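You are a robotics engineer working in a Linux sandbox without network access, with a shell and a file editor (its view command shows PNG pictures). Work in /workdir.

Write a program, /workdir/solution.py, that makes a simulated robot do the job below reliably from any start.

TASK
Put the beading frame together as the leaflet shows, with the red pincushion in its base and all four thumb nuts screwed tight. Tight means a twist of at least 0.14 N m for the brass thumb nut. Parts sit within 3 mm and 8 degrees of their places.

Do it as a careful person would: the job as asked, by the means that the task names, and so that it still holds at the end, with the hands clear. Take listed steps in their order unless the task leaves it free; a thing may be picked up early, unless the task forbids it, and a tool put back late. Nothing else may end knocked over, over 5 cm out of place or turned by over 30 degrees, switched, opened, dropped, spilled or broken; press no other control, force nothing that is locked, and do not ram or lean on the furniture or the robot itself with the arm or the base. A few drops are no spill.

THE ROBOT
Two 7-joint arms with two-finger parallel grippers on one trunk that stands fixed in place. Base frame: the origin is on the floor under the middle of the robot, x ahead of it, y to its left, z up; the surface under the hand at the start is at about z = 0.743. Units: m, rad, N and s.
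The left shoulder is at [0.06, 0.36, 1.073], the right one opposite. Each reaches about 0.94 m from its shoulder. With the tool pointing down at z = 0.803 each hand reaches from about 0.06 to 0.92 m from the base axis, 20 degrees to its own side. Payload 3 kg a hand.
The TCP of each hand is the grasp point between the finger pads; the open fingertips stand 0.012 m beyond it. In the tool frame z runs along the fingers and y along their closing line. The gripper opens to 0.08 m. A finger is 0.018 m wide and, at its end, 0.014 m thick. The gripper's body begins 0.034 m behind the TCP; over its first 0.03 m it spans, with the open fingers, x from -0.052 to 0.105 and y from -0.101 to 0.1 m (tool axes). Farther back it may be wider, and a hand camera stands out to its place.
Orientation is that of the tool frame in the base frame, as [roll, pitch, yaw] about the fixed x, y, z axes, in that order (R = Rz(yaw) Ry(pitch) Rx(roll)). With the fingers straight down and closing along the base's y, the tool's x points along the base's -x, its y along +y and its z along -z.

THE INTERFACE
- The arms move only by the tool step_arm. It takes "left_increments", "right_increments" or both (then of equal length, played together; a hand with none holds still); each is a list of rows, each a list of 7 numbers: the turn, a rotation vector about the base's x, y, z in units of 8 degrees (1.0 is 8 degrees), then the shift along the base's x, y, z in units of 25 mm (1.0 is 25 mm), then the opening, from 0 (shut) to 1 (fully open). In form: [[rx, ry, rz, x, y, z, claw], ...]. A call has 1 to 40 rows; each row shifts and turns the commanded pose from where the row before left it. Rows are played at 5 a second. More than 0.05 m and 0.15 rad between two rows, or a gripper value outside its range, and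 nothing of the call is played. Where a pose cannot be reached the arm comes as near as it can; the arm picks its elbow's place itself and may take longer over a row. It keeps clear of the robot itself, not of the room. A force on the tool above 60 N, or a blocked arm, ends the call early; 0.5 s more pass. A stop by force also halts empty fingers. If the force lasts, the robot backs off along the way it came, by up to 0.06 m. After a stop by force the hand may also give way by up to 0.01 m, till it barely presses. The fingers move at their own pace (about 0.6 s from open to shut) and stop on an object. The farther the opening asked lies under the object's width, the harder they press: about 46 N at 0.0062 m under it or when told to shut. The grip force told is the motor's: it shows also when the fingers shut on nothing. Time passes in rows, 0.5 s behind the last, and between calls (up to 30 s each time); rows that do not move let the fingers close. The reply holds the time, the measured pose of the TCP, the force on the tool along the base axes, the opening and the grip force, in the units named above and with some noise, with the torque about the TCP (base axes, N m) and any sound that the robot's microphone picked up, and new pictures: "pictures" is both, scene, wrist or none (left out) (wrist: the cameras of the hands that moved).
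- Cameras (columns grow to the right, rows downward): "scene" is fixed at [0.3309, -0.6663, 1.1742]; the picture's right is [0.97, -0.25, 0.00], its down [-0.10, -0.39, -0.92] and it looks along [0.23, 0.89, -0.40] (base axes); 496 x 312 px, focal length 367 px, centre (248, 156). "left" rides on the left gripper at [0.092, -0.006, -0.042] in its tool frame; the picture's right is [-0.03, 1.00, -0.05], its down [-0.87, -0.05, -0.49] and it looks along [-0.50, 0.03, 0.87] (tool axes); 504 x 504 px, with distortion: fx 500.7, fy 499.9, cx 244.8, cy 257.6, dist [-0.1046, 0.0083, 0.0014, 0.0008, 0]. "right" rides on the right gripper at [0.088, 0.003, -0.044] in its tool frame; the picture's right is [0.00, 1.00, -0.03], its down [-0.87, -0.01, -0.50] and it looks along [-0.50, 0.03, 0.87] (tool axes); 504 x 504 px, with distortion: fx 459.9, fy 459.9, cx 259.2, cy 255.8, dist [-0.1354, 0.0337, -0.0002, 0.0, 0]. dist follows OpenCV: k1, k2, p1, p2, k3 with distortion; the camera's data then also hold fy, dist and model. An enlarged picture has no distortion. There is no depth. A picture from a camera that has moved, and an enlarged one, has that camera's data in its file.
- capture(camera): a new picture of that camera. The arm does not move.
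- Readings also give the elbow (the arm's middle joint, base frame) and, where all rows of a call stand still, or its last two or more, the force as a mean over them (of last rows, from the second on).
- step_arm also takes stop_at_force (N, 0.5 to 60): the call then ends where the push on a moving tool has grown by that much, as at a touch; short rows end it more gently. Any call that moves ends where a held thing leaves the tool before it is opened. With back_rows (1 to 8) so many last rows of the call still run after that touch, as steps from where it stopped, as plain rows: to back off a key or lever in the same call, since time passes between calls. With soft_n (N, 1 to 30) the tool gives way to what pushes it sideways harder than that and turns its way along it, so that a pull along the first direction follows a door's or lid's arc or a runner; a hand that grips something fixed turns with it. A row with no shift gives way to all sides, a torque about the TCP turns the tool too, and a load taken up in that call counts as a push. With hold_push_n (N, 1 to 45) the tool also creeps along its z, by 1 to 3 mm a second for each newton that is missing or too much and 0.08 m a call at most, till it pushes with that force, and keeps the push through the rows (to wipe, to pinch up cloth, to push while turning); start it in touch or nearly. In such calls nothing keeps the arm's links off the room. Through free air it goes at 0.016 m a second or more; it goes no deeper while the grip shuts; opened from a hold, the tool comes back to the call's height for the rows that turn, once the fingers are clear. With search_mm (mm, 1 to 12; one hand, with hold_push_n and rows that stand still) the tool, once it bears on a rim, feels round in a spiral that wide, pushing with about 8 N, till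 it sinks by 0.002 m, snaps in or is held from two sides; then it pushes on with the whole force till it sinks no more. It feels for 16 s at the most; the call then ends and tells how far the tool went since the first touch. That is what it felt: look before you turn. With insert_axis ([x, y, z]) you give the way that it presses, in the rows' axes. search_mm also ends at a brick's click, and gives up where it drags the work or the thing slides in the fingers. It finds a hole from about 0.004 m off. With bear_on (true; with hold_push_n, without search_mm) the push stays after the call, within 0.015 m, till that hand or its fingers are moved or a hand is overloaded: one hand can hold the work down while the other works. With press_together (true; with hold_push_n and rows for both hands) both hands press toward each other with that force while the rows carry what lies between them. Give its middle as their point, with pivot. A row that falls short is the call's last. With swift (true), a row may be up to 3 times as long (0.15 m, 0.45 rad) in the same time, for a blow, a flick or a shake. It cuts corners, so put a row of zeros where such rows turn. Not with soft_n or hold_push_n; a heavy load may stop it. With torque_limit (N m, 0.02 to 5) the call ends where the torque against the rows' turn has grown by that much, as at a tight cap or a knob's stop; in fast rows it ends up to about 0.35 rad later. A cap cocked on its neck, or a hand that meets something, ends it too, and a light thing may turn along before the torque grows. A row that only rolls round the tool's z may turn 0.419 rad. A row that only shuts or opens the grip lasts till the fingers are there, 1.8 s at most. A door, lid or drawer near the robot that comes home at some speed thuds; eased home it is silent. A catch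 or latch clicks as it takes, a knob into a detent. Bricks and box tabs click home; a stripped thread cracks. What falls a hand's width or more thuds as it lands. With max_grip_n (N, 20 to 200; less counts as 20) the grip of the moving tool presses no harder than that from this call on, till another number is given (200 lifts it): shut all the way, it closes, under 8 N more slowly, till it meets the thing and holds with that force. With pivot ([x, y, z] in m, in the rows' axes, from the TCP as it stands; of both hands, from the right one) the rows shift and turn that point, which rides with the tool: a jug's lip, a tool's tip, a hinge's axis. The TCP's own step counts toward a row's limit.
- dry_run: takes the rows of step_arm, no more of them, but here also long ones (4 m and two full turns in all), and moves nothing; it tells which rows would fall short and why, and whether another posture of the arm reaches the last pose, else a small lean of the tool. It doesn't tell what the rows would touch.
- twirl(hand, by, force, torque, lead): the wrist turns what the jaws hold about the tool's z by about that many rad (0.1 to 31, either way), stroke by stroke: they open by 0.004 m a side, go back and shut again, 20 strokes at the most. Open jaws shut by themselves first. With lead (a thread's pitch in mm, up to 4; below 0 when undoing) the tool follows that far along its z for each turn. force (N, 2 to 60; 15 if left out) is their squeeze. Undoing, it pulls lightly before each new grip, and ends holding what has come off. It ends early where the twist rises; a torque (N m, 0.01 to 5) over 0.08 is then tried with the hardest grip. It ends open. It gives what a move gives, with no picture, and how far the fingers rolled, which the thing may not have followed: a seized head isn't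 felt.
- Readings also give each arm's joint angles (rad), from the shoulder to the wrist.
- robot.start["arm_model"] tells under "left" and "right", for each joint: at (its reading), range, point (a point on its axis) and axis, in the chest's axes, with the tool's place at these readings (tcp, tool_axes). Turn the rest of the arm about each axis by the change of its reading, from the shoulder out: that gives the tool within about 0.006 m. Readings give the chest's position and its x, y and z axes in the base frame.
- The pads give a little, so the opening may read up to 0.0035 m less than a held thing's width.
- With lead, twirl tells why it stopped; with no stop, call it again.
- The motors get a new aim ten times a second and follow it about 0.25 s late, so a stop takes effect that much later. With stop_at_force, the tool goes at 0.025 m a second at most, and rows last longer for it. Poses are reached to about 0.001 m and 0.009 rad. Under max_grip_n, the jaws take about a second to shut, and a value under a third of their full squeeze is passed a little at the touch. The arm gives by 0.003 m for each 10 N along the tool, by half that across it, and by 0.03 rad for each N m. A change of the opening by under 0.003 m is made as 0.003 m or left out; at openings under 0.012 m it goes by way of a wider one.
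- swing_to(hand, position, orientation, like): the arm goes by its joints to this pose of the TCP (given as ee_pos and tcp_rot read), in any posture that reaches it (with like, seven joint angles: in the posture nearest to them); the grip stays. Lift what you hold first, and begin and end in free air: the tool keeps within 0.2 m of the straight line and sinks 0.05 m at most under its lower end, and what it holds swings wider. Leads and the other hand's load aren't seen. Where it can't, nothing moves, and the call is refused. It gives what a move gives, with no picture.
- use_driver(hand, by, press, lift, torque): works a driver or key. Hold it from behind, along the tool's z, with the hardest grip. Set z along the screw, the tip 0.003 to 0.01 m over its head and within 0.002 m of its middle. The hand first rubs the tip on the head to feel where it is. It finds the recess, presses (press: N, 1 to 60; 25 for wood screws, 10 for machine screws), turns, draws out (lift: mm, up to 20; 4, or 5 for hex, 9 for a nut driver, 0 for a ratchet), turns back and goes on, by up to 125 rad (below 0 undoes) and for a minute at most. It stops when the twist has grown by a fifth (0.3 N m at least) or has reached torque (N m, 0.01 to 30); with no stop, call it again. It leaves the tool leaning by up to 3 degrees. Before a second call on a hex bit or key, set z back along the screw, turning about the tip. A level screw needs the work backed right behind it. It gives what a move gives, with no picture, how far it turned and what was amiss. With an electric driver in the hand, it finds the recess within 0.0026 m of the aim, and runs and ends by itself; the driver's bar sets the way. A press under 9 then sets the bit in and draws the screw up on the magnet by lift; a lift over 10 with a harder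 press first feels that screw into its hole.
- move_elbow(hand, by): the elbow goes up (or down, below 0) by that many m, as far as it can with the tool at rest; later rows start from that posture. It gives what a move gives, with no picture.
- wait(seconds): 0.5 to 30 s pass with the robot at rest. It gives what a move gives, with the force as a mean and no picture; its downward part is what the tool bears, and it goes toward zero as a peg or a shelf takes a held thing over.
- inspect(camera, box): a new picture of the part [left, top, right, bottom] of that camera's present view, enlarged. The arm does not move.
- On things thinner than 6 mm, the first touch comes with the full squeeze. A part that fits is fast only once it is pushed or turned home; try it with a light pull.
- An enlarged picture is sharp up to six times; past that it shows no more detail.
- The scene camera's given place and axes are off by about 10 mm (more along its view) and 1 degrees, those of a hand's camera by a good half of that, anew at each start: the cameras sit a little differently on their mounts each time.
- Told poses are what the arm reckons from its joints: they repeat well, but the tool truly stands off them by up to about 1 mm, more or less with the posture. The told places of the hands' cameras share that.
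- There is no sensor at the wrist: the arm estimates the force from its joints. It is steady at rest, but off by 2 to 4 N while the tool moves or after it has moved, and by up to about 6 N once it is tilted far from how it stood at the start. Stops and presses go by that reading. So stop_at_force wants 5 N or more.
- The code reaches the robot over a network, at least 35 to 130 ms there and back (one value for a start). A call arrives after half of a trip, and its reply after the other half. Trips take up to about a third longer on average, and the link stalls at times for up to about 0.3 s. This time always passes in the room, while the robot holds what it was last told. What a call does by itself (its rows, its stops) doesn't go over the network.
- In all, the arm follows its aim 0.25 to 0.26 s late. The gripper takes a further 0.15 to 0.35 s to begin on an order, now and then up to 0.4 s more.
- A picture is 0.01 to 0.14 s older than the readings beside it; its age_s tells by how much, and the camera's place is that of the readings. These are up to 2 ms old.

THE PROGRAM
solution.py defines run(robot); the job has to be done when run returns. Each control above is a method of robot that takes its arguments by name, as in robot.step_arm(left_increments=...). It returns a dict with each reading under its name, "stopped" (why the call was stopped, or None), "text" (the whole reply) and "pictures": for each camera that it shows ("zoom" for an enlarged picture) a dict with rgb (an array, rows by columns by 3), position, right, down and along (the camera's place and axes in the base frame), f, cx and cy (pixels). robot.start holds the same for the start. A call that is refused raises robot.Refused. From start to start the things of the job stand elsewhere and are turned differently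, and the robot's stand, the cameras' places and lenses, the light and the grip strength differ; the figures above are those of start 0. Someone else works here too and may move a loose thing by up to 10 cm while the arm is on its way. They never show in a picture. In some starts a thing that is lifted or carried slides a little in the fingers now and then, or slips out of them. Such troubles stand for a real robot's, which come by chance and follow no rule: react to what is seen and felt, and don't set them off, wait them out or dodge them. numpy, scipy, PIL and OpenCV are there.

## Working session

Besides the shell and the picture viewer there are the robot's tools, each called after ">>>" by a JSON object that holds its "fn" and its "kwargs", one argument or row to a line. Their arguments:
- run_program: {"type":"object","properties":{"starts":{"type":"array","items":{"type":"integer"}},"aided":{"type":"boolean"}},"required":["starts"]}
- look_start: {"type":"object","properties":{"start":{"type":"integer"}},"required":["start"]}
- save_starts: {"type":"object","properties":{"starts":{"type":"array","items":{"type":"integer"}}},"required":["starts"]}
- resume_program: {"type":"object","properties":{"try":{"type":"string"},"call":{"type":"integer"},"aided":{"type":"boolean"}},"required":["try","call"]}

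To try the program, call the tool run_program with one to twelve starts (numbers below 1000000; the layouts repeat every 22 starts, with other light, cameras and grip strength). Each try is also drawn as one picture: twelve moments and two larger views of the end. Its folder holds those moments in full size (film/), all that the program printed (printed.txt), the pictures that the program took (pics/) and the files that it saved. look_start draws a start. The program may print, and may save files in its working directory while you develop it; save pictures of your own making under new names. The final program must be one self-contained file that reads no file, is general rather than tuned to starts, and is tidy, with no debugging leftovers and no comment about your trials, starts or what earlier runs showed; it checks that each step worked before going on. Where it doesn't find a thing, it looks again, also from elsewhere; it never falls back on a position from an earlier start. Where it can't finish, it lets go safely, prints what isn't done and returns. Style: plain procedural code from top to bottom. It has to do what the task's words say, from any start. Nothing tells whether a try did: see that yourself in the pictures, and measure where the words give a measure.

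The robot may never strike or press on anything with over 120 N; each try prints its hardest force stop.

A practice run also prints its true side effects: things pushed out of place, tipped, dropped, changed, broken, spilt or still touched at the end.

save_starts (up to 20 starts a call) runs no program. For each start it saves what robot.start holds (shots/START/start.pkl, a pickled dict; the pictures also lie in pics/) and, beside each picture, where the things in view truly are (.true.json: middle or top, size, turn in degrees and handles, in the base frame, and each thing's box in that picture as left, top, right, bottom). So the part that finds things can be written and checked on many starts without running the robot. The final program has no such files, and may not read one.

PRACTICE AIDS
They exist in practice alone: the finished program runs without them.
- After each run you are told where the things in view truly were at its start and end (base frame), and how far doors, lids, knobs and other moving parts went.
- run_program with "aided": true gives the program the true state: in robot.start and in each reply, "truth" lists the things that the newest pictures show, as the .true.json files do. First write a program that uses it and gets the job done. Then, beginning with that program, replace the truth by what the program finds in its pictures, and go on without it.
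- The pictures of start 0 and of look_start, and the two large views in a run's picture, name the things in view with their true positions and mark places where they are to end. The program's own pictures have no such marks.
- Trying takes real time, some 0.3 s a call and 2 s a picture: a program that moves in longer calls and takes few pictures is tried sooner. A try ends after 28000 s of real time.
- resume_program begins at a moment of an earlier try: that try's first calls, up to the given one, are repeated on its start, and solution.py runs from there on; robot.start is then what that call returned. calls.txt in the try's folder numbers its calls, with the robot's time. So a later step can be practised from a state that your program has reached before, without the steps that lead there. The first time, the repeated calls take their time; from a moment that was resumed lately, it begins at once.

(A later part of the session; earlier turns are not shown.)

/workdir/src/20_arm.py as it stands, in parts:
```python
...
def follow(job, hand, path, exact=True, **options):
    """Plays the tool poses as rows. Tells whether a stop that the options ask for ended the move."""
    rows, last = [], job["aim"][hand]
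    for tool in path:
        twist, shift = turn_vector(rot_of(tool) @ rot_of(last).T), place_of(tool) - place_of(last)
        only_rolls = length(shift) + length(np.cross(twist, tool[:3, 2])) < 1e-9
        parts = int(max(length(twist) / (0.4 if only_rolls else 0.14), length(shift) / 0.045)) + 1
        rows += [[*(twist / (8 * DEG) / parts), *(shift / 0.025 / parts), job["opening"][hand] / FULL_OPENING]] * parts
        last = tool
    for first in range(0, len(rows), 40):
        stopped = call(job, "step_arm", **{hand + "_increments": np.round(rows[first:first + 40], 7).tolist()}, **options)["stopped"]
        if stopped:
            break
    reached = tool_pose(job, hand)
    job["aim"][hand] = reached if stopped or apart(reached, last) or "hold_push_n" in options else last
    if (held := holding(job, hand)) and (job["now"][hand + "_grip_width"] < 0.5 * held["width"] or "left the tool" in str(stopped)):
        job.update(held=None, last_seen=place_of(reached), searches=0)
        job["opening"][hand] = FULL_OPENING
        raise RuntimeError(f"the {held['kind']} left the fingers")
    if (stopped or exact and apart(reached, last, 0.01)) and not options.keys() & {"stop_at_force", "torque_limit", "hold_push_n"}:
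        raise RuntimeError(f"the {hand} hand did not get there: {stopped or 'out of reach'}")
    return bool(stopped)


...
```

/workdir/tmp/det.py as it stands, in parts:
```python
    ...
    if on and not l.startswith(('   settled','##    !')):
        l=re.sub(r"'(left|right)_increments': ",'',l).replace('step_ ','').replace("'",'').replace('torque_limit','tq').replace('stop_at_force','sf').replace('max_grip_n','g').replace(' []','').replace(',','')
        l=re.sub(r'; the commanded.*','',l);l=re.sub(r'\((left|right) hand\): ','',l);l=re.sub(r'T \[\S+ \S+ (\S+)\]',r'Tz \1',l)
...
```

```bash
cd /workdir && cat src/70_act.py
```

```text
# ---------------------------------------------------------------- keeping track of the parts

SEEN = 0.3


def part_points(job, part, margin=0.008):
    """The corners of a box round the part."""
    points = job["shapes"][part["kind"]]["points"]
    return apply(part["frame"], grid(*zip(points.min(0) - margin, points.max(0) + margin)))


def covers_near(job, place, but=None):
    """The other parts that may hide something at the place."""
    return [(job["shapes"][part["kind"]]["solids"], part["frame"]) for part in assembled(job)[1:]
            if part["kind"] != but and distance_to(job["shapes"][part["kind"]]["solids"], apply(inverse(part["frame"]), place)) < 0.05]


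def wanted(job, kind):
    """How many parts of that kind should be lying about."""
    return sum(seat["kind"] == kind and not seat["filled"] for seat in job["seats"]) - bool(job["held"] and job["held"]["kind"] == kind)


def best_of(job, parts, spare=0):
    """The most convincing of the parts, as many of each kind as should be lying about."""
    return [part for kind in COUNTS for part in [part for part in ranked(parts) if part["kind"] == kind][:wanted(job, kind) + spare]]


def locate_base(job, views, guesses):
    """Takes the base to be at that one of the guesses where the pictures show it best, with what is on it."""
    shape = built_shape(job)
    frame, score = max((fit(views_of(views, place_of(guess)), shape, guess, (8, 6, 4, 3, 2, 2), SLACK["base"])
                        for guess in [job["base"]] + guesses if length(place_of(guess - job["base"])) < 0.2), key=lambda found: found[1])
    if score > 1.2 * SEEN:
        spin = wrap(turn_vector(rot_of(frame) @ rot_of(job["base"]).T)[2], np.pi)
        job["base"] = pose(at_height(place_of(frame), job["base"][2, 3]), turn(spin * Z) @ rot_of(job["base"]))


def take_stock(job, views, corner, size):
    """Replaces what was known about the base and the loose parts in that region by what the pictures show."""
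    def covered(part):
        place = middle_of(job, part)
        inside = np.all(abs(place[:2] - corner - np.divide(size, 2)) < np.divide(size, 2) - 0.03)
        return inside and place[2] < job["table"] + 0.085 and len(views_of(views, place)) > 1

    sightings = search(job, views, ["base"] + [kind for kind in COUNTS if wanted(job, kind)], corner, size)
    if covered(assembled(job)[0]):
        locate_base(job, views, [found["frame"] for found in sightings if found["kind"] == "base" and covered(found)][:3])
    known = [part for part in job["loose"] if not covered(part)]
    fresh = [found for found in sightings if found["kind"] != "base" and found["score"] > 0.7 * SEEN]
    fresh = ranked(improved(job, views, found) for found in best_of(job, distinct(job, fresh, assembled(job) + known), spare=2))
    fresh = [{**found, "frame": levelled(job, found["kind"], found["frame"])} for found in distinct(job, fresh, assembled(job) + known)
             if found["score"] > SEEN and not misleading(job, found)]
    job["loose"] = best_of(job, known + fresh)
    for part in job["loose"]:
        unmap(job, part)
    job["maps"] = obstacles(job)


def look_over_table(job, views):
    map_things(job, views)
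    take_stock(job, views, (0.22, -0.7), (0.8, 1.6))


def look_over(job, hand, place, remap=False):
    """Looks again at everything round the place and, if asked, at where the table is bare there."""
    park(job, OTHER[hand])
    region = at_height(place, job["table"] + 0.02) + grid((-0.15, 0, 0.15), (-0.15, 0, 0.15), [0])
    views = look_at(job, hand, [region], rot_of(job["aim"][hand]), 7 if remap else 4, nearest=0.4)
    if remap:
        near = length(cell_places(MAP) - place[:2]) < 0.15
        job["things"][near] = np.minimum(job["things"], heights_in(job, views))[near]
    take_stock(job, views, place[:2] - 0.256, (0.512, 0.512))


def forget(job, part):
    job["loose"] = [other for other in job["loose"] if other is not part]


def failures_at(job, part):
    """Which of the tool poses at which something has gone wrong lie at the part's middle."""
    return np.array([length(place_of(tool) - middle_of(job, part)) < 0.018 for _, tool in job["failures"]], bool)


def doubt(job, part):
    job["mistaken"].append((part["kind"], middle_of(job, part)))


def misleading(job, sighting):
    """Whether a sighting like this one has twice proved wrong."""
    return sum(kind == sighting["kind"] and length(middle_of(job, sighting) - place) < 0.015 for kind, place in job["mistaken"]) > 1


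# ---------------------------------------------------------------- taking a part

def way_out(tool):
    """The steepest direction in which the open fingers slide off a part."""
    return unit(Z - tool[2, 1] * tool[:3, 1])


def raised(hand, tool, by):
    return within_reach(hand, shifted(tool, way_out(tool) * by))


def study(job, hand, part, rot):
    """Finds a part's exact pose in close pictures. Gives the height maps for grasping it."""
    kind = part["kind"]
    views = look_at(job, hand, [part_points(job, part, 0.03 if kind == "nut" else 0.012)], rot, 3,
                    nearest=0.26 if kind in ("slat", "roller") else 0.18)
    frame, score = examine(job, views, kind, part["frame"])
    if score < SEEN + 0.1 * (kind in ("slat", "roller")):
        doubt(job, part)
        forget(job, part)
        if len(job["mistaken"]) % 3:
            look_over(job, hand, middle_of(job, part))
        else:
            look_over_table(job, survey(job)[0])
        raise RuntimeError(f"the {kind} is not where it was seen")
    part.update(frame=frame, close_score=score)
    job["maps"], maps = obstacles(job), obstacles(job, part)
    if kind == "nut" or kind in ("leg", "cushion") and frame[2, 2] < 0.9:
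        maps["close"] = measure_relief(views, new_area(middle_of(job, part)[:2] - 0.06, (0.12, 0.12), 1.5 * MM), job["table"], 0.045)
    return maps


def reconsider(job, part, seat):
    """No move will do: looks at the part closely, then gets it out of its tight place or else maps anew what is in the way."""
    seat_free = not seat or seat_costs(job, seat).min() < HOPELESS
    place = middle_of(job, part) if seat_free else place_of(seat_frame(job, seat))
    hand = HANDS[int(place[1] < 0)]
    if seat_free:
        park(job, OTHER[hand])
        first_look, maps = "close_score" not in part, study(job, hand, part, DOWN)
        if first_look:
            return None
        ways = [(pick, plan_pinch(job, part, maps))] + ([(rake, plan_rake(job, part, maps))] if part["kind"] == "nut" else [])
        action, plan = min(ways, key=lambda way: way[1]["cost"])
        if part["close_score"] < 1.25 * SEEN:
            doubt(job, part)
        elif plan["cost"] < HOPELESS:
            return action(job, plan)
    look_over(job, hand, place, remap=True)
    raise RuntimeError(f"the {part['kind']} cannot be brought to its place")


def rake(job, plan):
    """Draws a nut along the table with shut fingers and looks whether it has come along."""
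    hand, start, end = plan["hand"], plan["tool"], plan["end"]
    park(job, OTHER[hand])
    job["opening"][hand] = 0.0
    with attempt(job, hand, end):
        travel(job, hand, raised(hand, start, 0.03))
        if not settle(job, hand, shifted(start, 0.015 * Z), MM, stop_at_force=8):
            move(job, hand, start, stop_at_force=8)
        if job["aim"][hand][2, 3] < start[2, 3] + 0.004:
            move(job, hand, shifted(start, -0.0025 * Z), exact=False)
            move(job, hand, shifted(end, -0.0025 * Z), stop_at_force=15)
        back_off(job, hand, [raised(hand, job["aim"][hand], by) for by in (0.004, 0.02, 0.06)])
        look_over(job, hand, place_of(end))
        if any(same_part(plan["part"], part) for part in job["loose"]):
            raise RuntimeError("the nut did not follow the fingers")


def dodged(plan, maps):
    """The planned tool pose, moved a little along the pads where that gives the fingers more room."""
    asides = np.array([0, -0.004, 0.004])
    tools = shifted(plan["tool"], np.outer(asides, unit(np.cross(plan["tool"][:3, 1], Z))))
    return tools[np.argmin(finger_costs(tools, np.full(3, plan["width"]), maps, 0.0)[0] + 40 * abs(asides))]


def close_on(job, plan):
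    """Lowers the open fingers round the part and shuts them."""
    hand, tool, kind = plan["hand"], plan["tool"], plan["part"]["kind"]
    if settle(job, hand, raised(hand, tool, 0.024), 0.6 * MM, stop_at_force=10) or move(job, hand, tool, stop_at_force=10):
        if job["aim"][hand][2, 3] - tool[2, 3] > (0.005 if plan["rough"] else 0.003):
            move(job, hand, raised(hand, tool, 0.06))
            raise RuntimeError(f"something kept the fingers from the {kind}")
        move(job, hand, shifted(job["aim"][hand], 0.5 * MM * Z))
    set_opening(job, hand, 0.0, max_grip_n=20 if kind == "cushion" else 200)
    least = 0.006 if plan["rough"] else plan["width"] - (0.02 if kind == "cushion" else 0.0045)
    if not least < job["now"][hand + "_grip_width"] < plan["width"] + 0.002:
        set_opening(job, hand, plan["opening"])
        move(job, hand, raised(hand, tool, 0.06))
        raise RuntimeError(f"the fingers did not close on the {kind} as they should")


def take(job, plan):
    """Looks at the part closely, chooses the grasp anew and picks the part up."""
    hand, part, kind = plan["hand"], plan["part"], plan["part"]["kind"]
    park(job, OTHER[hand])
    set_opening(job, hand, FULL_OPENING)
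    onward = [(costs + HOPELESS * (np.array(HANDS) != hand)[:, None], *poses) for costs, *poses in plan["onward"]]
    maps = study(job, hand, part, rot_of(plan["tool"]))
    plan = best_move(job, part, plan["seat"], maps, onward)
    if plan["cost"] >= HOPELESS:
        raise RuntimeError(f"the {kind} lies otherwise than it seemed")
    pick(job, {**plan, "tool": dodged(plan, maps)} if kind == "nut" and abs(part["frame"][2, 2]) > 0.97 else plan)


def pick(job, plan):
    """Makes sure that the part still lies there, grasps it and lifts it."""
    hand, tool, part, kind = plan["hand"], plan["tool"], plan["part"], plan["part"]["kind"]
    park(job, OTHER[hand])
    job["opening"][hand] = plan["opening"]
    with attempt(job, hand, tool):
        travel(job, hand, raised(hand, tool, 0.06))
    view = picture(job, hand, part_points(job, part))
    frame, score = fit([view], job["shapes"][kind], part["frame"], (3, 2, 1, 1), [0.01] * 3 + [0.002] * 3)
    if score < 0.6 * SEEN or length(place_of(frame) - place_of(part["frame"])) > 0.004:
        look_over(job, hand, place_of(tool))
        raise RuntimeError(f"the {kind} has moved")
    with attempt(job, hand, tool):
        close_on(job, plan)
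    job["failures"] = list(itertools.compress(job["failures"], ~failures_at(job, part)))
    forget(job, part)
    part.get("seat", {}).update(filled=False, done=False)
    job["held"] = {"hand": hand, "kind": kind, "width": job["now"][hand + "_grip_width"], "seat": plan["seat"], "tries": 0,
                   "frame": squared(job, kind, inverse(tool_pose(job, hand)) @ part["frame"]), "stopover": plan["stopover"]}
    job["maps"] = obstacles(job)
    follow(job, hand, within_reach(hand, shifted(tool, np.outer((0.004, 0.01, 0.018, 0.03, 0.045, 0.06), Z))))
    check_hold(job)


def squared(job, kind, frame):
    """A part's pose in the tool after the closing fingers have centred it and turned it to lie against them."""
    rot, middle = rot_of(frame), job["shapes"][kind]["solids"][0][1]
    if kind in ("leg", "slat"):
        side = rot[:, abs(rot[1]).argmax()]
        rot = turn(turn_between(side, np.sign(side[1]) * Y)) @ rot
    elif kind != "cushion":
        axis = rot[:, 0 if kind == "roller" else 2]
        rot = turn(turn_between(axis, unit(axis * [1, 0, 1]))) @ rot
    return pose(apply(frame, middle) * [1, 0, 1] - rot @ middle, rot)


def edges_in_view(view, shape, frame):
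    return shows(view, visible_edges(shape, frame, place_of(view["frame"]))[0]).sum()


def fit_hold(job, view, tool, kind, frame):
    """A held part's pose in a picture. It has most likely sunk between the pads, but may also have turned."""
    shape, up = job["shapes"][kind], way_out(tool)
    pivot = inverse(frame) @ pose(place_of(tool), np.c_[np.cross(tool[:3, 1], up), tool[:3, 1], up])
    if kind == "roller":
        pivot[1:3, 3] = 0
    if kind == "cushion":
        across, squeeze = pivot[:3, 1], 1 - job["held"]["width"] / (HOLDS[kind][0] * MM * job["scale"])
        shape = {**shape, "points": shape["points"] - squeeze * np.outer(shape["points"] @ across, across),
                 "solids": [(form, middle, half * [1 - squeeze, 1 - squeeze, 1]) for form, middle, half in shape["solids"]]}
    enough = 0.7 * edges_in_view(view, shape, frame)
    if enough < 8:
        return frame, 0.0
    roll = 0.05 if kind == "roller" else 0.003
    guesses = [(change, (2, 2, 1.5, 1.3), (roll, 0.002, 0.005, 0.0001, 0.0006, 0.002), 5 * abs(change[5]))
               for change in grid([0], [0], [0], [0], [0], np.arange(2.5, -11, -2.5) * MM)]
    if FOLDS[kind] < 24 or job["held"]["tries"] > 1:
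        rolls, sideways = ((-0.25, 0, 0.25), [0]) if kind == "roller" else ([0], (-0.006, 0, 0.006))
        guesses += [(change, (5, 4, 3, 2, 1.5, 1.3), (4 * roll, 0.1, 0.005, 0.0015, 0.0006, 0.003), 0.13 + 4 * abs(change[3]))
                    for change in grid(rolls, (-0.15, 0, 0.15), [0], sideways, [0], (0, -0.004))]
    found = [(*fit([view], shape, nudged(frame @ pivot, change) @ inverse(pivot), reaches, slack, pivot=pivot), unlikely)
             for change, reaches, slack, unlikely in guesses]
    return max(found, key=lambda result: result[1] * min(edges_in_view(view, shape, result[0]) / enough, 1) - result[2])[:2]


def check_hold(job):
    """Measures how the part sits in the fingers, since it may have slid."""
    held, hand = job["held"], job["held"]["hand"]
    view = picture(job, hand, part_points(job, {**held, "frame": tool_pose(job, hand) @ held["frame"]}, 0.005), of_load=True)
    tool = tool_pose(job, hand)
    held["frame"] = inverse(tool) @ fit_hold(job, view, tool, held["kind"], tool @ held["frame"])[0]


# ---------------------------------------------------------------- setting a part down

# How far above its seat a part first meets its socket or stud, in millimetres.
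ENTRY = {"cushion": 15, "leg": 16, "slat": 28, "roller": 18, "nut": 0}


def carrying_poses(job, target):
    """The tool poses that would bring the held part to the target or a pose like it, and their costs."""
    held = job["held"]
    tools = target @ symmetries(held["kind"]) @ inverse(held["frame"])
    costs = tool_costs(held["hand"], tools, held["width"], job["maps"], job["table"] - 2 * MM)[0]
    if held["kind"] == "nut" and not held["stopover"]:
        costs = costs + 3 / np.maximum(stroke_lengths(costs[None])[0], 0.5)
    costs = costs + 0.4 * mistrust(job, held["hand"], tools)
    return tools, costs + 0.05 * length(turn_vector(rot_of(tools) @ rot_of(job["aim"][held["hand"]]).T))


def carrying_pose(job, target):
    tools, costs = carrying_poses(job, target)
    if costs.min() >= HOPELESS:
        raise RuntimeError(f"the {job['held']['kind']} cannot be brought there as it is held")
    return tools[costs.argmin()]


def back_off(job, hand, path):
    """Leaves a contact, in which the arm's aim may have come to differ from its pose."""
    follow(job, hand, path, exact=False)
    job["aim"][hand] = tool_pose(job, hand)


def let_go(job, hand, kind):
    job.update(held=None, maps=obstacles(job))
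    set_opening(job, hand, HOLDS[kind][0] * MM * job["scale"] + 0.009, exact=False)
    back_off(job, hand, [raised(hand, job["aim"][hand], by) for by in (0, 0.008, 0.02, 0.04, 0.06)])


def legs_under(job, seat):
    """The seats of the legs whose studs go through the part in that seat."""
    legs = [other for other in job["seats"] if other["kind"] == "leg"]
    studs = at_height(apply(inverse(seat["local"]), [place_of(leg["local"]) for leg in legs]), 0.0)
    return list(itertools.compress(legs, distance_to(job["shapes"][seat["kind"]]["solids"], studs) < 0))


def measure_seat(job, hand, seat, rot):
    """The exact pose for the part in that seat, from close pictures of its socket or its studs."""
    frame, scale = seat_frame(job, seat), job["scale"]
    box = grid(*[(-0.02, 0.02)] * 3)
    if seat["kind"] in ("cushion", "leg"):
        views = look_at(job, hand, [place_of(frame) + box * [1, 1, 0.2]], rot, 2)
        base, score = fit(views, rims_only(job["shapes"]["base"]), job["base"], (5, 3, 2, 1, 0.7, 0.5),
                          (1e-6, 1e-6, 0.003, 0.004, 0.004, 0.002), pivot=seat["local"])
        found = base @ seat["local"]
    else:
        legs = [seat_frame(job, leg) for leg in legs_under(job, seat)]
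        views = look_at(job, hand, [apply(leg, 0.075 * scale * Z) + box for leg in legs], rot, 2, nearest=0.08 + 0.07 * len(legs))
        tips, scores = zip(*(measure_stud(job, views[index::len(legs)], leg) for index, leg in enumerate(legs)))
        spin = wrap(turn_between(frame[:3, 0], (tips[-1] - tips[0]) * [1, 1, 0])[2], np.pi)
        found = pose(np.mean(tips, axis=0) + (seat["local"][2, 3] - STUD_TIP * scale) * Z, turn(spin * Z) @ rot_of(frame))
        score = min(scores)
    if score < 0.8 * SEEN:
        look_over(job, hand, place_of(job["base"]))
        raise RuntimeError(f"the place for the {seat['kind']} is not where it was")
    return found


def measure_stud(job, views, leg):
    """The tip of a leg's stud, and how plainly the pictures show it with what is round it."""
    tip = pose(STUD_TIP * job["scale"] * Z)
    covers = covers_near(job, place_of(leg @ tip), but="leg")
    rollers = [part["frame"] for part in assembled(job) if part["kind"] == "roller" and length(place_of(part["frame"] - leg)[:2]) < 0.11]
    shape, guess = (job["shapes"]["roller"], rollers[0]) if rollers else (job["shapes"]["leg"], leg)
    found, score = fit(views, shape, guess, (5, 4, 3, 2, 1, 0.7), [0.02] * 3 + [0.004, 0.004, 0.002],
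                       () if rollers else covers, inverse(guess) @ leg @ tip)
    leg = shifted(leg, apply(found @ inverse(guess), place_of(leg @ tip)) - place_of(leg @ tip))
    stud = only(job["shapes"]["leg"], job["shapes"]["leg"]["points"][:, 2] > 0.062 * job["scale"])
    return place_of(fit(views, stud, leg, (1.5, 1, 0.7, 0.5), [0.01] * 3 + [0.001] * 3, covers, tip)[0] @ tip), score


def lower(job, tool, target, entry):
    """Lowers the held part till it bears. If it stops at its way in, tries it turned a little, then feels for the way."""
    hand = job["held"]["hand"]
    for aim in spun(tool, place_of(target), (0, 0.014, -0.014, 0)):
        if not settle(job, hand, shifted(aim, (entry + 0.004) * Z), stop_at_force=8):
            move(job, hand, shifted(aim, -0.01 * Z), stop_at_force=8)
        if not entry or not entry - 0.005 < job["aim"][hand][2, 3] - tool[2, 3] < entry + 0.008:
            break
        move(job, hand, shifted(job["aim"][hand], 0.007 * Z))
    if entry and 0.005 < job["aim"][hand][2, 3] - tool[2, 3] < entry + 0.015:
        follow(job, hand, [job["aim"][hand]] * 4, hold_push_n=8, search_mm=4 + job["held"]["tries"], insert_axis=[0, 0, -1])
    return tool_pose(job, hand)[2, 3] - tool[2, 3] < 0.006


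def mount(job):
    """Puts the held part into its seat and makes sure that it sits there."""
    held = job["held"]
    hand, kind, seat = held["hand"], held["kind"], held["seat"]
    lift, entry = THREAD_LENGTH * Z * (kind == "nut"), ENTRY[kind] * MM * job["scale"]
    target = shifted(measure_seat(job, hand, seat, rot_of(carrying_pose(job, entry_frame(job, seat)))), lift)
    tool = carrying_pose(job, target)
    with attempt(job, hand, tool):
        travel(job, hand, within_reach(hand, shifted(tool, (entry + 0.025) * Z)))
        check_hold(job)
        tool = carrying_pose(job, target)
        if not lower(job, tool, target, entry):
            back_off(job, hand, tool_path(hand, job["aim"][hand], within_reach(hand, shifted(tool, (entry + 0.03) * Z))))
            raise RuntimeError(f"the {kind} did not go home")
    seat.update(filled=True, done=kind != "nut", turned=0.0, twists=[], doubts=0)
    try:
        if kind == "nut":
            seat["turned"] = start_thread(job, target)
    finally:
        let_go(job, hand, kind)
    if kind != "nut":
        check_seat(job, hand, seat)


def check_seat(job, hand, seat):
    part = seated_part(job, seat)
    views = look_at(job, hand, [part_points(job, part)], rot_of(job["aim"][hand]), 2,
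                    nearest=0.26 if part["kind"] in ("slat", "roller") else 0.17)
    frame, score = fit(views, job["shapes"][part["kind"]], part["frame"], (5, 4, 3, 2, 1, 0.7), SLACK[part["kind"]])
    if length(place_of(frame - part["frame"])[:2]) > 0.0035:
        look_over(job, hand, place_of(job["base"]))
        frame, score = fit(views, job["shapes"][part["kind"]], seat_frame(job, seat), (5, 4, 3, 2, 1, 0.7), SLACK[part["kind"]])
    off = inverse(seat_frame(job, seat)) @ frame
    if score < 0.8 * SEEN or length(place_of(off)) > 0.005 or off[2, 2] < np.cos(10 * DEG):
        job["loose"].append({"kind": part["kind"], "frame": frame, "score": SEEN})
        give_up_seat(job, seat)


def give_up_seat(job, seat):
    seat.update(filled=False, done=False)
    job.update(last_seen=place_of(seat_frame(job, seat)), searches=0)
    raise RuntimeError(f"the {seat['kind']} does not sit in its place")


def spare_stopover(job):
    """A pose in which the held part can be set down however it sits in the fingers, and the pose it may rest in."""
    held, shape = job["held"], job["shapes"][job["held"]["kind"]]
    options = [(down, rest, -rest[2, 2]) for down, rest, *_ in list_stopovers(job, held["kind"], job["maps"])]
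    for spot, heading, lean in itertools.product(free_spots(job, held["kind"], job["maps"]), range(0, 360, 45), range(-30, 31, 10)):
        down = resting(shape, turn(heading * DEG * Z) @ turn(lean * DEG * Y) @ DOWN @ rot_of(held["frame"]), spot)
        options.append((down, down, 6 + 200 * (down[2, 3] - job["table"])))
    if not options:
        raise RuntimeError(f"there is no bare place for the {held['kind']}")
    return min(options, key=lambda option: carrying_poses(job, option[0])[1].min() + option[2])[:2]


def set_aside(job):
    """Sets the held part down on a bare place of the table, from where it can be taken anew."""
    held = job["held"]
    hand, kind = held["hand"], held["kind"]
    if not held["stopover"] or carrying_poses(job, held["stopover"][0])[1].min() >= HOPELESS:
        held["stopover"] = spare_stopover(job)
    down, rest = held["stopover"]
    travel(job, hand, shifted(carrying_pose(job, down), 0.035 * Z))
    check_hold(job)
    move(job, hand, shifted(carrying_pose(job, down), 0.02 * Z))
    move(job, hand, shifted(job["aim"][hand], -0.026 * Z), stop_at_force=7)
    job["loose"].append({"kind": kind, "frame": rest, "score": 0.6})
    let_go(job, hand, kind)
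```

```bash
cd /workdir && ls runs | tail -30; grep -h "  nut " runs/038_*/log.txt | grep L | cut -c1-260 | head -40
```

```text
035_start213
035_start214
035_start217
035_start218
036_start221
036_start223
036_start226
036_start229
036_start232
036_start234
037_start221
037_start236
037_start239
037_start245
037_start251
037_start254
038_start264
038_start266
038_start269
038_start274
038_start275
038_start277
038_start282
038_start285
039_start300
039_start301
039_start302
039_start303
039_start304
039_start305
799   nut right [ 0.3  0.7 -0.7] gap 1.3 turned 41.0 tilt 0  L4.2:1 L4.2:-2 L4.2:0 L4.2:1 L4.2:1 L4.2:3 L4.2:12 14 16 32 12 16 19 21 18 21 19 28 20 37 21 18 23 t 1192.7 real 1519
956   nut left [ 0.5 -1.3 -1. ] gap 0.8 turned 35.0 tilt 0  L4.2:6 L4.2:2 L4.2:1 L4.2:0 L4.2:0 L4.2:-12 L4.2:13 13 28 22 22 t 1461.0 real 1953
1177   nut left [ 0.6 -0.6 -0.9] gap -0.2 turned 37.5 tilt 0  L4.2:1 L4.2:1 L4.2:2 L4.2:0 L4.2:1 L4.2:3 L4.2:1 13 19 22 23 19 9 20 21 35 t 1869.1 real 2550
1297   nut right [0.6 0.5 0.3] gap 0.9 turned 35.5 tilt 0  L4.2:2 L4.2:0 L4.2:1 L4.2:2 L4.2:1 L4.2:1 L4.2:12 10 17 25 23 23 t 2090.6 real 2985
728   nut left [ 0.6 -0.5  0.1] gap 1.1 turned 51.2 tilt 0  L4.2:5 L4.2:0 L4.2:6 L4.2:-2 L4.2:2 L4.2:1 L4.2:-1 2 L1.3:-1 3 L4.2:3 2 L3.6:0 2 L4.2:26 22 25 20 20 21 26 t 1092.9 real 1415
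875   nut right [-0.   0.4  1. ] gap 0.2 turned 47.4 tilt 0  L4.2:1 L4.2:9 L4.2:0 L4.2:1 L4.2:1 L4.2:4 L4.2:7 2 L4.2:2 2 L4.2:1 1 L3.0:16 28 26 29 t 1363.6 real 1926
1119   nut right [-0.   1.1  0.4] gap 1.1 turned 47.9 tilt 0  L4.2:1 L4.2:-3 L4.2:-1 L4.2:4 L4.2:-1 L4.2:0 L4.2:5 1 L4.2:1 1 L4.2:0 3 L3.0:8 21 23 25 26 t 1833.4 real 2606
1282   nut right [0.2 0.7 0.8] gap 0.1 turned 48.7 tilt 0  L4.2:2 L4.2:1 L4.2:2 L4.2:3 L4.2:2 L4.2:2 L4.2:0 3 L4.2:2 2 L4.2:4 2 L2.9:2 22 20 19 42 21 24 t 2128.7 real 3198
760   nut right [ 1.2  0.9 -0.2] gap 1.5 turned 42.2 tilt 0  L4.2:1 L4.2:-3 L4.2:1 L4.2:0 L4.2:2 L4.2:2 L1.2:3 2 L4.2:8 2 L3.0:1 16 38 14 21 21 18 23 23 t 1080.8 real 1376
942   nut left [ 0.1  0.2 -0.4] gap 0.5 turned 46.7 tilt 0  L4.2:0 L4.2:-10 L4.2:-14 L4.2:3 L4.2:0 L4.2:10 L4.2:6 -2 L4.2:17 24 10 19 11 10 15 10 19 12 7 8 22 13 26 2 8 17 22 t 1395.6 real 2008
770   nut left [-0.2  0.3 -0.2] gap 1.4 turned 39.7 tilt 0  L4.2:1 L4.2:-6 L4.2:4 L4.2:-1 L4.2:1 L4.2:0 L4.2:2 0 L4.2:17 30 19 32 44 t 1094.2 real 1386
909   nut right [-1.1  1.2  0.5] gap 0.4 turned 38.8 tilt 0  L4.2:-3 L4.2:2 L4.2:1 L4.2:-1 L4.2:0 L4.2:-1 L4.2:0 4 L4.2:18 13 18 22 19 22 17 25 t 1332.2 real 1842
1203   nut left [ 0.4 -0.6  0.3] gap 0.7 turned 41.2 tilt 0  L4.2:0 L4.2:25 L4.2:-7 L4.2:-2 L4.2:-6 L4.2:-1 L4.2:1 1 L4.2:14 9 10 15 8 35 26 25 t 1865.4 real 2589
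1393   nut right [-0.5  0.9  0.4] gap 0.0 turned 46.3 tilt 8  L4.2:1 L4.2:1 L4.2:0 L4.2:1 L4.2:0 L4.2:0 L4.2:-8 -1 L3.9:2 16 5 14 10 8 37 20 7 27 14 12 18 9 15 11 23 19 10 t 2232.9 real 3373
675   nut left [-0.4 -0.3 -0.8] gap 0.4 turned 35.5 tilt 0  L4.2:-2 L4.2:1 L4.2:0 L4.2:-2 L4.2:1 L4.2:-1 L4.2:3 23 12 20 22 30 t 921.5 real 1108
796   nut right [ 0.  -1.1  0.8] gap 0.4 turned 36.0 tilt 0  L4.2:4 L4.2:-4 L4.2:12 L4.2:-2 L4.2:3 L4.2:3 L4.2:6 10 34 10 33 12 28 t 1134.9 real 1524
1031   nut left [-0.1 -0.2  0.3] gap 0.2 turned 35.0 tilt 0  L4.2:-2 L4.2:-2 L4.2:0 L4.2:1 L4.2:3 L4.2:2 L1.5:-1 3 L0.5:1 -2 L1.7:6 23 36 32 t 1551.4 real 2085
1157   nut left [-0.  -0.8 -0.1] gap 0.3 turned 35.4 tilt 0  L4.2:1 L4.2:-1 L4.2:4 L4.2:-1 L4.2:1 L4.2:1 L4.2:4 1 L2.2:7 23 25 24 t 1777.8 real 2479
741   nut right [ 0.7 -0.5  1.1] gap 0.2 turned 43.1 tilt 0  L4.2:4 L4.2:4 L4.2:2 L4.2:5 L4.2:7 L4.2:2 L4.2:4 2 L4.2:3 2 L1.5:8 12 15 21 31 17 23 36 t 1065.2 real 1330
868   nut right [1.  0.2 1.2] gap 0.4 turned 41.4 tilt 0  L4.2:0 L4.2:-1 L4.2:-9 L4.2:-1 L4.2:1 L4.2:2 L4.2:1 1 L4.2:1 2 L1.8:3 24 22 23 t 1295.7 real 1797
1133   nut right [ 0.8 -0.4  1.3] gap 0.2 turned 43.1 tilt 0  L4.2:2 L4.2:2 L4.2:1 L4.2:-6 L4.2:1 L4.2:2 L4.2:2 2 L4.2:2 2 L1.4:5 8 17 29 10 25 14 23 t 1777.5 real 2488
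1282   nut right [ 0.3 -0.3  0.3] gap 0.4 turned 42.5 tilt 0  L4.2:1 L4.2:1 L4.2:7 L4.2:6 L4.2:-5 L4.2:2 L4.2:6 3 L4.2:2 1 L1.3:1 11 16 16 26 25 30 t 2049.2 real 3027
754   nut left [ 0.3 -0.7  0. ] gap 0.8 turned 38.6 tilt 0  L4.2:3 L4.2:-3 L4.2:-1 L4.2:0 L4.2:1 L4.2:-1 L4.2:3 2 L2.1:0 19 14 25 30 15 28 t 1158.8 real 1394
900   nut right [-1.7  0.4  0.7] gap 0.3 turned 40.7 tilt 0  L4.2:2 L4.2:13 L4.2:9 L4.2:11 L4.2:9 L4.2:2 L4.2:2 3 L4.2:6 13 28 24 21 20 27 t 1412.2 real 1886
1159   nut left [-0.4 -0.6  1.7] gap 0.2 turned 42.9 tilt 0  L4.2:-1 L4.2:3 L4.2:2 L4.2:2 L4.2:2 L4.2:2 L4.2:6 3 L3.9:1 19 18 19 20 16 22 20 18 28 18 25 t 1914.7 real 2680
1314   nut right [ 0.5 -0.1  1. ] gap 0.3 turned 41.6 tilt 0  L4.2:2 L4.2:-2 L4.2:-4 L4.2:-2 L4.2:5 L4.2:2 L4.2:-2 1 L4.2:6 14 12 19 14 19 33 35 19 13 26 t 2211.4 real 3268
726   nut left [-0.2  0.2 -0.1] gap 0.8 turned 40.7 tilt 0  L4.2:1 L4.2:2 L4.2:1 L4.2:2 L4.2:5 L4.2:1 L4.2:0 3 L4.2:29 18 28 8 26 19 22 t 1039.8 real 1276
893   nut right [-0.2  0.5  0.2] gap 1.0 turned 42.7 tilt 0  L4.2:1 L4.2:2 L4.2:1 L4.2:0 L4.2:0 L4.2:1 L1.5:0 1 L4.2:-3 2 L1.8:0 15 9 21 17 19 21 39 20 21 32 31 t 1328.1 real 1871
1116   nut right [-0.2 -1.3  0.8] gap 0.5 turned 40.2 tilt 0  L4.2:2 L4.2:2 L4.2:3 L4.2:2 L4.2:2 L4.2:3 L4.2:1 2 L4.2:17 23 20 24 14 22 t 1740.6 real 2441
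1334   nut left [ 0.2 -1.5 -0.5] gap 1.2 turned 40.2 tilt 0  L4.2:0 L4.2:0 L4.2:0 L4.2:4 L4.2:1 L4.2:4 L4.2:2 -7 L3.8:11 21 14 25 25 17 26 t 2142.4 real 3085
```

```bash
cd /workdir && d=$(ls -d runs/038_* | head -1); grep -n "torque_limit" $d/detail.txt | head -60 | sed "s/'torque_limit'/tl/; s/_increments//" | cut -c1-230; df -h /workdir | tail -1; nproc
```

```text
510:687 999.5 step_ r {'right': 14, tl: 0.45} [540.5  87.4 862.4] F [1.4, -1.4, -0.3] T [-0.1, -0.23, 0.0] w 0.0231 []
516:692 1009.4 step_ r {'right': 14, tl: 0.45} [540.   87.5 862.5] F [0.3, -0.9, 1.9] T [-0.17, -0.25, -0.13] w 0.0235 []
522:697 1020.4 step_ r {'right': 14, tl: 0.45} [540.1  87.7 862.4] F [1.0, -1.2, 2.4] T [-0.06, -0.25, -0.09] w 0.0231 []
528:702 1031.4 step_ r {'right': 14, tl: 0.45} [540.3  87.8 861.8] F [0.1, -0.8, 1.3] T [-0.1, -0.23, -0.01] w 0.0231 []
534:707 1042.6 step_ r {'right': 14, tl: 0.45} [540.2  87.7 862.1] F [0.0, -0.1, 1.7] T [-0.17, -0.43, -0.05] w 0.0235 []
540:712 1052.9 step_ r {'right': 14, tl: 0.45} [539.9  87.8 861.8] F [0.8, -0.2, -0.7] T [-0.18, -0.41, 0.13] w 0.0233 []
546:717 1068.9 step_ r {'right': 32, tl: 0.27} [540.9  87.9 861.4] F [0.0, -1.7, 1.1] T [-0.08, -0.4, 0.15] w 0.0231 []
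552:722 1079.0 step_ r {'right': 11, tl: 0.3} [540.8  88.2 863.3] F [0.4, -1.6, 6.9] T [0.06, -0.23, -0.02] w 0.0231 []
557:726 1086.3 step_ r {'right': 11, tl: 0.3} [540.7  88.5 863.2] F [1.4, -1.6, 1.1] T [-0.13, -0.31, 0.17] w 0.0229 ['stopped in row 11 (right hand): the torque grew by the amount asked; the commanded pose is now the measured one
565:733 1095.6 step_ r {'right': 11, tl: 0.3} [541.6  87.9 863.3] F [-1.2, -1.9, 6.9] T [-0.1, -0.29, 0.25] w 0.0229 []
570:737 1101.7 step_ r {'right': 11, tl: 0.3} [541.   88.4 863.4] F [-1.0, -1.6, 0.4] T [-0.24, -0.33, 0.2] w 0.0229 ['stopped in row 5 (right hand): the torque grew by the amount asked; the commanded pose is now the measured one'
575:741 1107.4 step_ r {'right': 11, tl: 0.3} [541.3  88.1 863.4] F [-0.4, -2.4, 0.7] T [0.06, -0.23, 0.22] w 0.0231 ['stopped in row 7 (right hand): the torque grew by the amount asked; the commanded pose is now the measured one'
581:746 1114.3 step_ r {'right': 11, tl: 0.3} [540.8  87.8 863.4] F [-1.2, -0.3, 1.1] T [-0.1, -0.25, 0.28] w 0.0229 ['stopped in row 8 (right hand): the torque grew by the amount asked; the commanded pose is now the measured one'
586:750 1121.3 step_ r {'right': 11, tl: 0.3} [541.2  88.2 863.6] F [-0.2, -2.6, 0.4] T [0.18, -0.33, 0.21] w 0.0231 ['stopped in row 8 (right hand): the torque grew by the amount asked; the commanded pose is now the measured one'
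591:754 1126.9 step_ r {'right': 11, tl: 0.3} [540.9  88.1 863.9] F [2.6, -0.9, 1.4] T [-0.08, -0.03, 0.18] w 0.0231 ['stopped in row 7 (right hand): the torque grew by the amount asked; the commanded pose is now the measured one'
597:759 1133.9 step_ r {'right': 11, tl: 0.3} [540.7  88.1 863. ] F [0.8, -1.5, 1.4] T [-0.17, -0.27, 0.17] w 0.0229 ['stopped in row 9 (right hand): the torque grew by the amount asked; the commanded pose is now the measured one'
604:765 1141.9 step_ r {'right': 11, tl: 0.3} [540.9  87.9 863.5] F [-0.7, -0.4, 1.7] T [-0.12, -0.15, 0.32] w 0.0231 ['stopped in row 7 (right hand): the torque grew by the amount asked; the commanded pose is now the measured one
609:769 1149.4 step_ r {'right': 11, tl: 0.3} [541.2  88.3 863.5] F [-1.4, -1.6, 5.1] T [-0.06, -0.44, 0.31] w 0.0229 []
615:774 1156.9 step_ r {'right': 11, tl: 0.3} [540.6  87.7 863.6] F [-0.2, -2.4, 2.3] T [0.07, -0.32, 0.27] w 0.0229 ['stopped in row 8 (right hand): the torque grew by the amount asked; the commanded pose is now the measured one'
620:778 1164.9 step_ r {'right': 11, tl: 0.3} [541.2  88.3 863.8] F [-0.1, -2.4, 6.1] T [0.14, -0.26, 0.23] w 0.0231 []
626:783 1172.1 step_ r {'right': 11, tl: 0.3} [541.5  88.1 863.1] F [-0.2, 0.7, 1.6] T [-0.17, -0.46, 0.12] w 0.0231 ['stopped in row 7 (right hand): the torque grew by the amount asked; the commanded pose is now the measured one'
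631:787 1178.6 step_ r {'right': 11, tl: 0.3} [540.8  88.3 863.1] F [-0.2, -0.7, -0.3] T [-0.22, -0.34, 0.08] w 0.0229 ['stopped in row 7 (right hand): the torque grew by the amount asked; the commanded pose is now the measured on
636:791 1185.6 step_ r {'right': 11, tl: 0.3} [540.9  88.3 863.2] F [1.1, -2.5, 1.0] T [0.06, -0.13, 0.2] w 0.0231 ['stopped in row 8 (right hand): the torque grew by the amount asked; the commanded pose is now the measured one']
723:899 1359.6 step_ l {'left': 14, tl: 0.45} [706.6 222.2 861.2] F [-1.7, 1.0, 1.6] T [-0.11, -0.27, 0.11] w 0.0231 []
730:905 1370.0 step_ l {'left': 14, tl: 0.45} [707.1 222.5 861.7] F [-1.9, 2.5, 1.7] T [-0.38, -0.27, -0.06] w 0.0233 []
736:910 1379.8 step_ l {'left': 14, tl: 0.45} [707.3 222.3 861.8] F [-2.2, 0.6, 1.6] T [-0.15, -0.37, -0.02] w 0.0233 []
743:916 1390.3 step_ l {'left': 14, tl: 0.45} [707.3 222.4 862.1] F [0.4, 1.4, 1.1] T [-0.11, -0.24, 0.03] w 0.0233 []
749:921 1400.5 step_ l {'left': 14, tl: 0.45} [707.1 222.  861.9] F [-1.1, 2.4, 3.5] T [-0.15, 0.03, -0.02] w 0.0233 []
755:926 1410.2 step_ l {'left': 14, tl: 0.45} [707.7 222.3 861.8] F [-1.5, 1.5, 1.8] T [-0.03, -0.1, -0.11] w 0.0233 []
761:931 1423.6 step_ l {'left': 32, tl: 0.27} [707.2 222.3 861.1] F [-2.3, -0.1, 3.5] T [-0.03, -0.33, 0.14] w 0.0233 []
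767:936 1433.1 step_ l {'left': 11, tl: 0.3} [707.6 221.9 862.9] F [-2.3, -1.0, 8.2] T [0.04, 0.0, 0.14] w 0.0229 []
772:940 1440.1 step_ l {'left': 11, tl: 0.3} [707.5 221.9 862.9] F [-2.7, 0.3, 7.3] T [0.01, -0.16, 0.21] w 0.0229 []
777:944 1447.0 step_ l {'left': 11, tl: 0.3} [707.4 222.3 862.8] F [-1.4, -0.2, 1.5] T [-0.13, -0.21, 0.2] w 0.0227 ['stopped in row 10 (left hand): the torque grew by the amount asked; the commanded pose is now the measured one']
782:948 1453.1 step_ l {'left': 11, tl: 0.3} [707.7 222.1 862.6] F [-3.9, 0.7, 1.3] T [-0.12, -0.41, 0.13] w 0.0231 ['stopped in row 7 (left hand): the torque grew by the amount asked; the commanded pose is now the measured one']
903:1101 1728.9 step_ l {'left': 14, tl: 0.45} [591.  256.3 864.1] F [-0.5, 0.2, -0.2] T [-0.01, -0.12, 0.04] w 0.0235 []
909:1106 1738.6 step_ l {'left': 14, tl: 0.45} [591.1 256.8 863.5] F [-2.9, -0.1, 0.7] T [-0.19, -0.26, 0.02] w 0.0233 []
915:1111 1748.5 step_ l {'left': 14, tl: 0.45} [590.6 256.5 863.6] F [-1.8, -0.6, 1.7] T [0.07, -0.33, -0.02] w 0.0231 []
921:1116 1758.1 step_ l {'left': 14, tl: 0.45} [591.1 256.1 863.6] F [-0.3, -0.2, 0.3] T [0.0, -0.05, -0.02] w 0.0235 []
927:1121 1767.8 step_ l {'left': 14, tl: 0.45} [590.7 256.5 863.4] F [-2.1, 0.9, 2.1] T [-0.08, -0.29, -0.03] w 0.0233 []
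933:1126 1777.6 step_ l {'left': 14, tl: 0.45} [591.4 256.4 863.3] F [-0.1, 0.2, 2.9] T [-0.21, 0.07, -0.15] w 0.0229 []
939:1131 1791.5 step_ l {'left': 32, tl: 0.27} [590.8 256.7 862.7] F [0.7, -1.3, 0.7] T [0.08, 0.03, 0.05] w 0.0233 []
945:1136 1802.5 step_ l {'left': 11, tl: 0.3} [591.7 256.7 864.4] F [-3.2, 2.9, 7.4] T [-0.3, 0.0, 0.1] w 0.0229 []
950:1140 1810.5 step_ l {'left': 11, tl: 0.3} [591.4 257.2 864.1] F [-1.6, 1.6, 0.7] T [-0.26, -0.24, 0.14] w 0.0229 ['stopped in row 11 (left hand): the torque grew by the amount asked; the commanded pose is now the measured one'
956:1145 1817.8 step_ l {'left': 11, tl: 0.3} [591.1 257.3 864.8] F [-1.3, -0.5, 1.8] T [0.01, -0.17, 0.15] w 0.0229 ['stopped in row 10 (left hand): the torque grew by the amount asked; the commanded pose is now the measured one'
961:1149 1824.2 step_ l {'left': 11, tl: 0.3} [591.6 257.3 864.6] F [-3.0, 0.4, 2.0] T [-0.09, -0.37, 0.19] w 0.0227 ['stopped in row 8 (left hand): the torque grew by the amount asked; the commanded pose is now the measured one']
966:1153 1829.8 step_ l {'left': 11, tl: 0.3} [591.3 257.  864.4] F [-0.9, -1.0, 2.0] T [0.07, -0.23, 0.2] w 0.0229 ['stopped in row 7 (left hand): the torque grew by the amount asked; the commanded pose is now the measured one']
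971:1157 1834.8 step_ l {'left': 11, tl: 0.3} [591.2 256.8 864.4] F [-0.8, 1.4, 0.3] T [-0.17, -0.15, 0.07] w 0.0229 ['stopped in row 4 (left hand): the torque grew by the amount asked; the commanded pose is now the measured one']
976:1161 1841.0 step_ l {'left': 11, tl: 0.3} [591.4 256.9 864.6] F [-1.8, -0.3, 2.7] T [-0.02, -0.35, 0.17] w 0.0227 ['stopped in row 8 (left hand): the torque grew by the amount asked; the commanded pose is now the measured one'
981:1165 1846.3 step_ l {'left': 11, tl: 0.3} [591.3 257.  864.6] F [-2.5, 0.0, 4.0] T [-0.08, -0.33, 0.22] w 0.0229 ['stopped in row 6 (left hand): the torque grew by the amount asked; the commanded pose is now the measured one']
986:1169 1853.0 step_ l {'left': 11, tl: 0.3} [591.6 257.1 864.5] F [-0.4, -2.5, 1.5] T [0.2, -0.18, 0.31] w 0.0229 ['stopped in row 9 (left hand): the torque grew by the amount asked; the commanded pose is now the measured one']
1042:1236 1973.2 step_ r {'right': 14, tl: 0.45} [657.2  53.4 862.8] F [0.0, -1.5, 0.3] T [0.08, -0.19, 0.08] w 0.0233 []
1048:1241 1983.0 step_ r {'right': 14, tl: 0.45} [657.1  53.4 862.2] F [-0.6, -2.2, 1.1] T [-0.3, -0.16, -0.04] w 0.0233 []
1054:1246 1993.6 step_ r {'right': 14, tl: 0.45} [657.3  53.6 862.4] F [-1.3, -2.6, 1.0] T [-0.09, -0.36, 0.01] w 0.0233 []
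1060:1251 2004.0 step_ r {'right': 14, tl: 0.45} [657.1  53.3 862.8] F [-0.1, -1.6, 3.0] T [-0.13, -0.3, 0.05] w 0.0233 []
1066:1256 2014.2 step_ r {'right': 14, tl: 0.45} [657.1  53.6 862.7] F [-1.0, -2.7, 3.2] T [-0.16, -0.2, -0.2] w 0.0233 []
1072:1261 2026.6 step_ r {'right': 14, tl: 0.45} [657.2  53.7 862.5] F [-0.2, -0.6, 2.8] T [-0.14, -0.17, -0.22] w 0.0235 []
1078:1266 2040.2 step_ r {'right': 32, tl: 0.27} [656.9  53.5 861.6] F [-0.1, -0.5, 0.3] T [-0.12, -0.26, -0.05] w 0.0231 []
1084:1271 2050.8 step_ r {'right': 11, tl: 0.3} [657.3  54.6 863.4] F [-1.3, -2.3, 7.3] T [-0.12, -0.49, 0.02] w 0.0227 []
1090:1276 2059.9 step_ r {'right': 11, tl: 0.3} [657.6  53.3 863.4] F [-2.0, -1.5, 5.5] T [-0.21, -0.17, 0.13] w 0.0227 []
1096:1281 2068.4 step_ r {'right': 11, tl: 0.3} [657.3  53.5 864.6] F [-0.8, -1.9, 0.9] T [-0.18, -0.38, 0.18] w 0.0227 ['stopped in row 9 (right hand): the torque grew by the amount asked; the commanded pose is now the measured o
/dev/vda        252G   22G   60G  27% /
2
```

```bash
cd /workdir && grep -l twirl runs/*/calls.txt | head; grep -l twirl dev/* tmp/*.py 2>/dev/null; ls dev tmp | head -150; for d in runs/0[23]*; do n=$(grep -c "frame is not where" $d/printed.txt); t=$(grep -c "A nut is down" $d/printed.txt); [ $t -ge 2 ] && echo -n "${d#runs/}:$n "; done
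```

```text
runs/011_start2/calls.txt
runs/014_start0/calls.txt
runs/015_start0/calls.txt
runs/016_start0/calls.txt
dev/exp1.py
dev/n1.py
dev:
ck.py
collect.py
cont.py
drop.py
e2.py
e3.py
e4.py
exp1.py
log.py
n1.py
n2.py
n3.py
n4.py
n5.py
n6.py
run1.py
t1.py
tight.py

tmp:
L0.pkl
L10.pkl
L15.pkl
L18.pkl
L2.pkl
L20.pkl
L21.pkl
L4.pkl
L5.pkl
L6.pkl
L7.pkl
L9.pkl
M0.pkl
M10.pkl
M15.pkl
M18.pkl
M2.pkl
M20.pkl
M21.pkl
M4.pkl
M5.pkl
M6.pkl
M7.pkl
M9.pkl
a.png
a.py
b.png
b.py
b2.py
brief.sh
c1.py
c2.py
c3.py
c4.py
cal1.py
d1.py
d2.py
d3.py
det.py
e.py
e1.py
e2.py
e3.py
e4.py
e40.py
e41.py
e42.py
e43.py
e44.py
e45.py
ed.py
fix1.py
fix2.py
fix3.py
fix4.py
fix5.py
fix6.py
g1.py
g2.py
g3.py
g4.py
geo.py
h1.py
h2.py
holds.pkl
lg.sh
lib.py
m1.png
m1.py
m2.png
m5.png
m5.py
mont.py
nuts.pkl
o.png
p1.py
p2.py
p3.py
p4.py
p5.png
p5.py
p6.py
p7.py
pics.py
q1.py
q10.py
q11.py
q12.py
q13.py
q14.py
q15.py
q16.py
q17.py
q18.py
q19.py
q2.py
q20.py
q21.py
q22.py
q23.py
q24.py
q25.py
q26.py
q27.py
q28.py
q29.py
q3.py
q30.py
q4.py
q5.py
q6.py
q7.py
q8.py
q9.py
r1.py
s9.py
show.sh
slides.py
src_021
src_028
src_032
src_034
src_035
src_038
tab.py
tg.sh
v1.py
v2.py
v3.py
035_start202:0 035_start205:0 035_start206:0 035_start210:0 035_start213:0 035_start214:0 035_start217:0 035_start218:0 036_start221:0 036_start223:0 036_start226:0 036_start229:0 036_start232:0 036_start234:0 037_start221:0 037_start236:0 037_start239:0 037_start245:0 037_start251:0 037_start254:0 038_start264:0 038_start266:0 038_start269:0 038_start274:0 038_start275:0 038_start277:0 038_start282:0 038_start285:0 039_start300:0 039_start301:3 039_start302:1 039_start303:0 039_start304:0 039_start305:0 
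```

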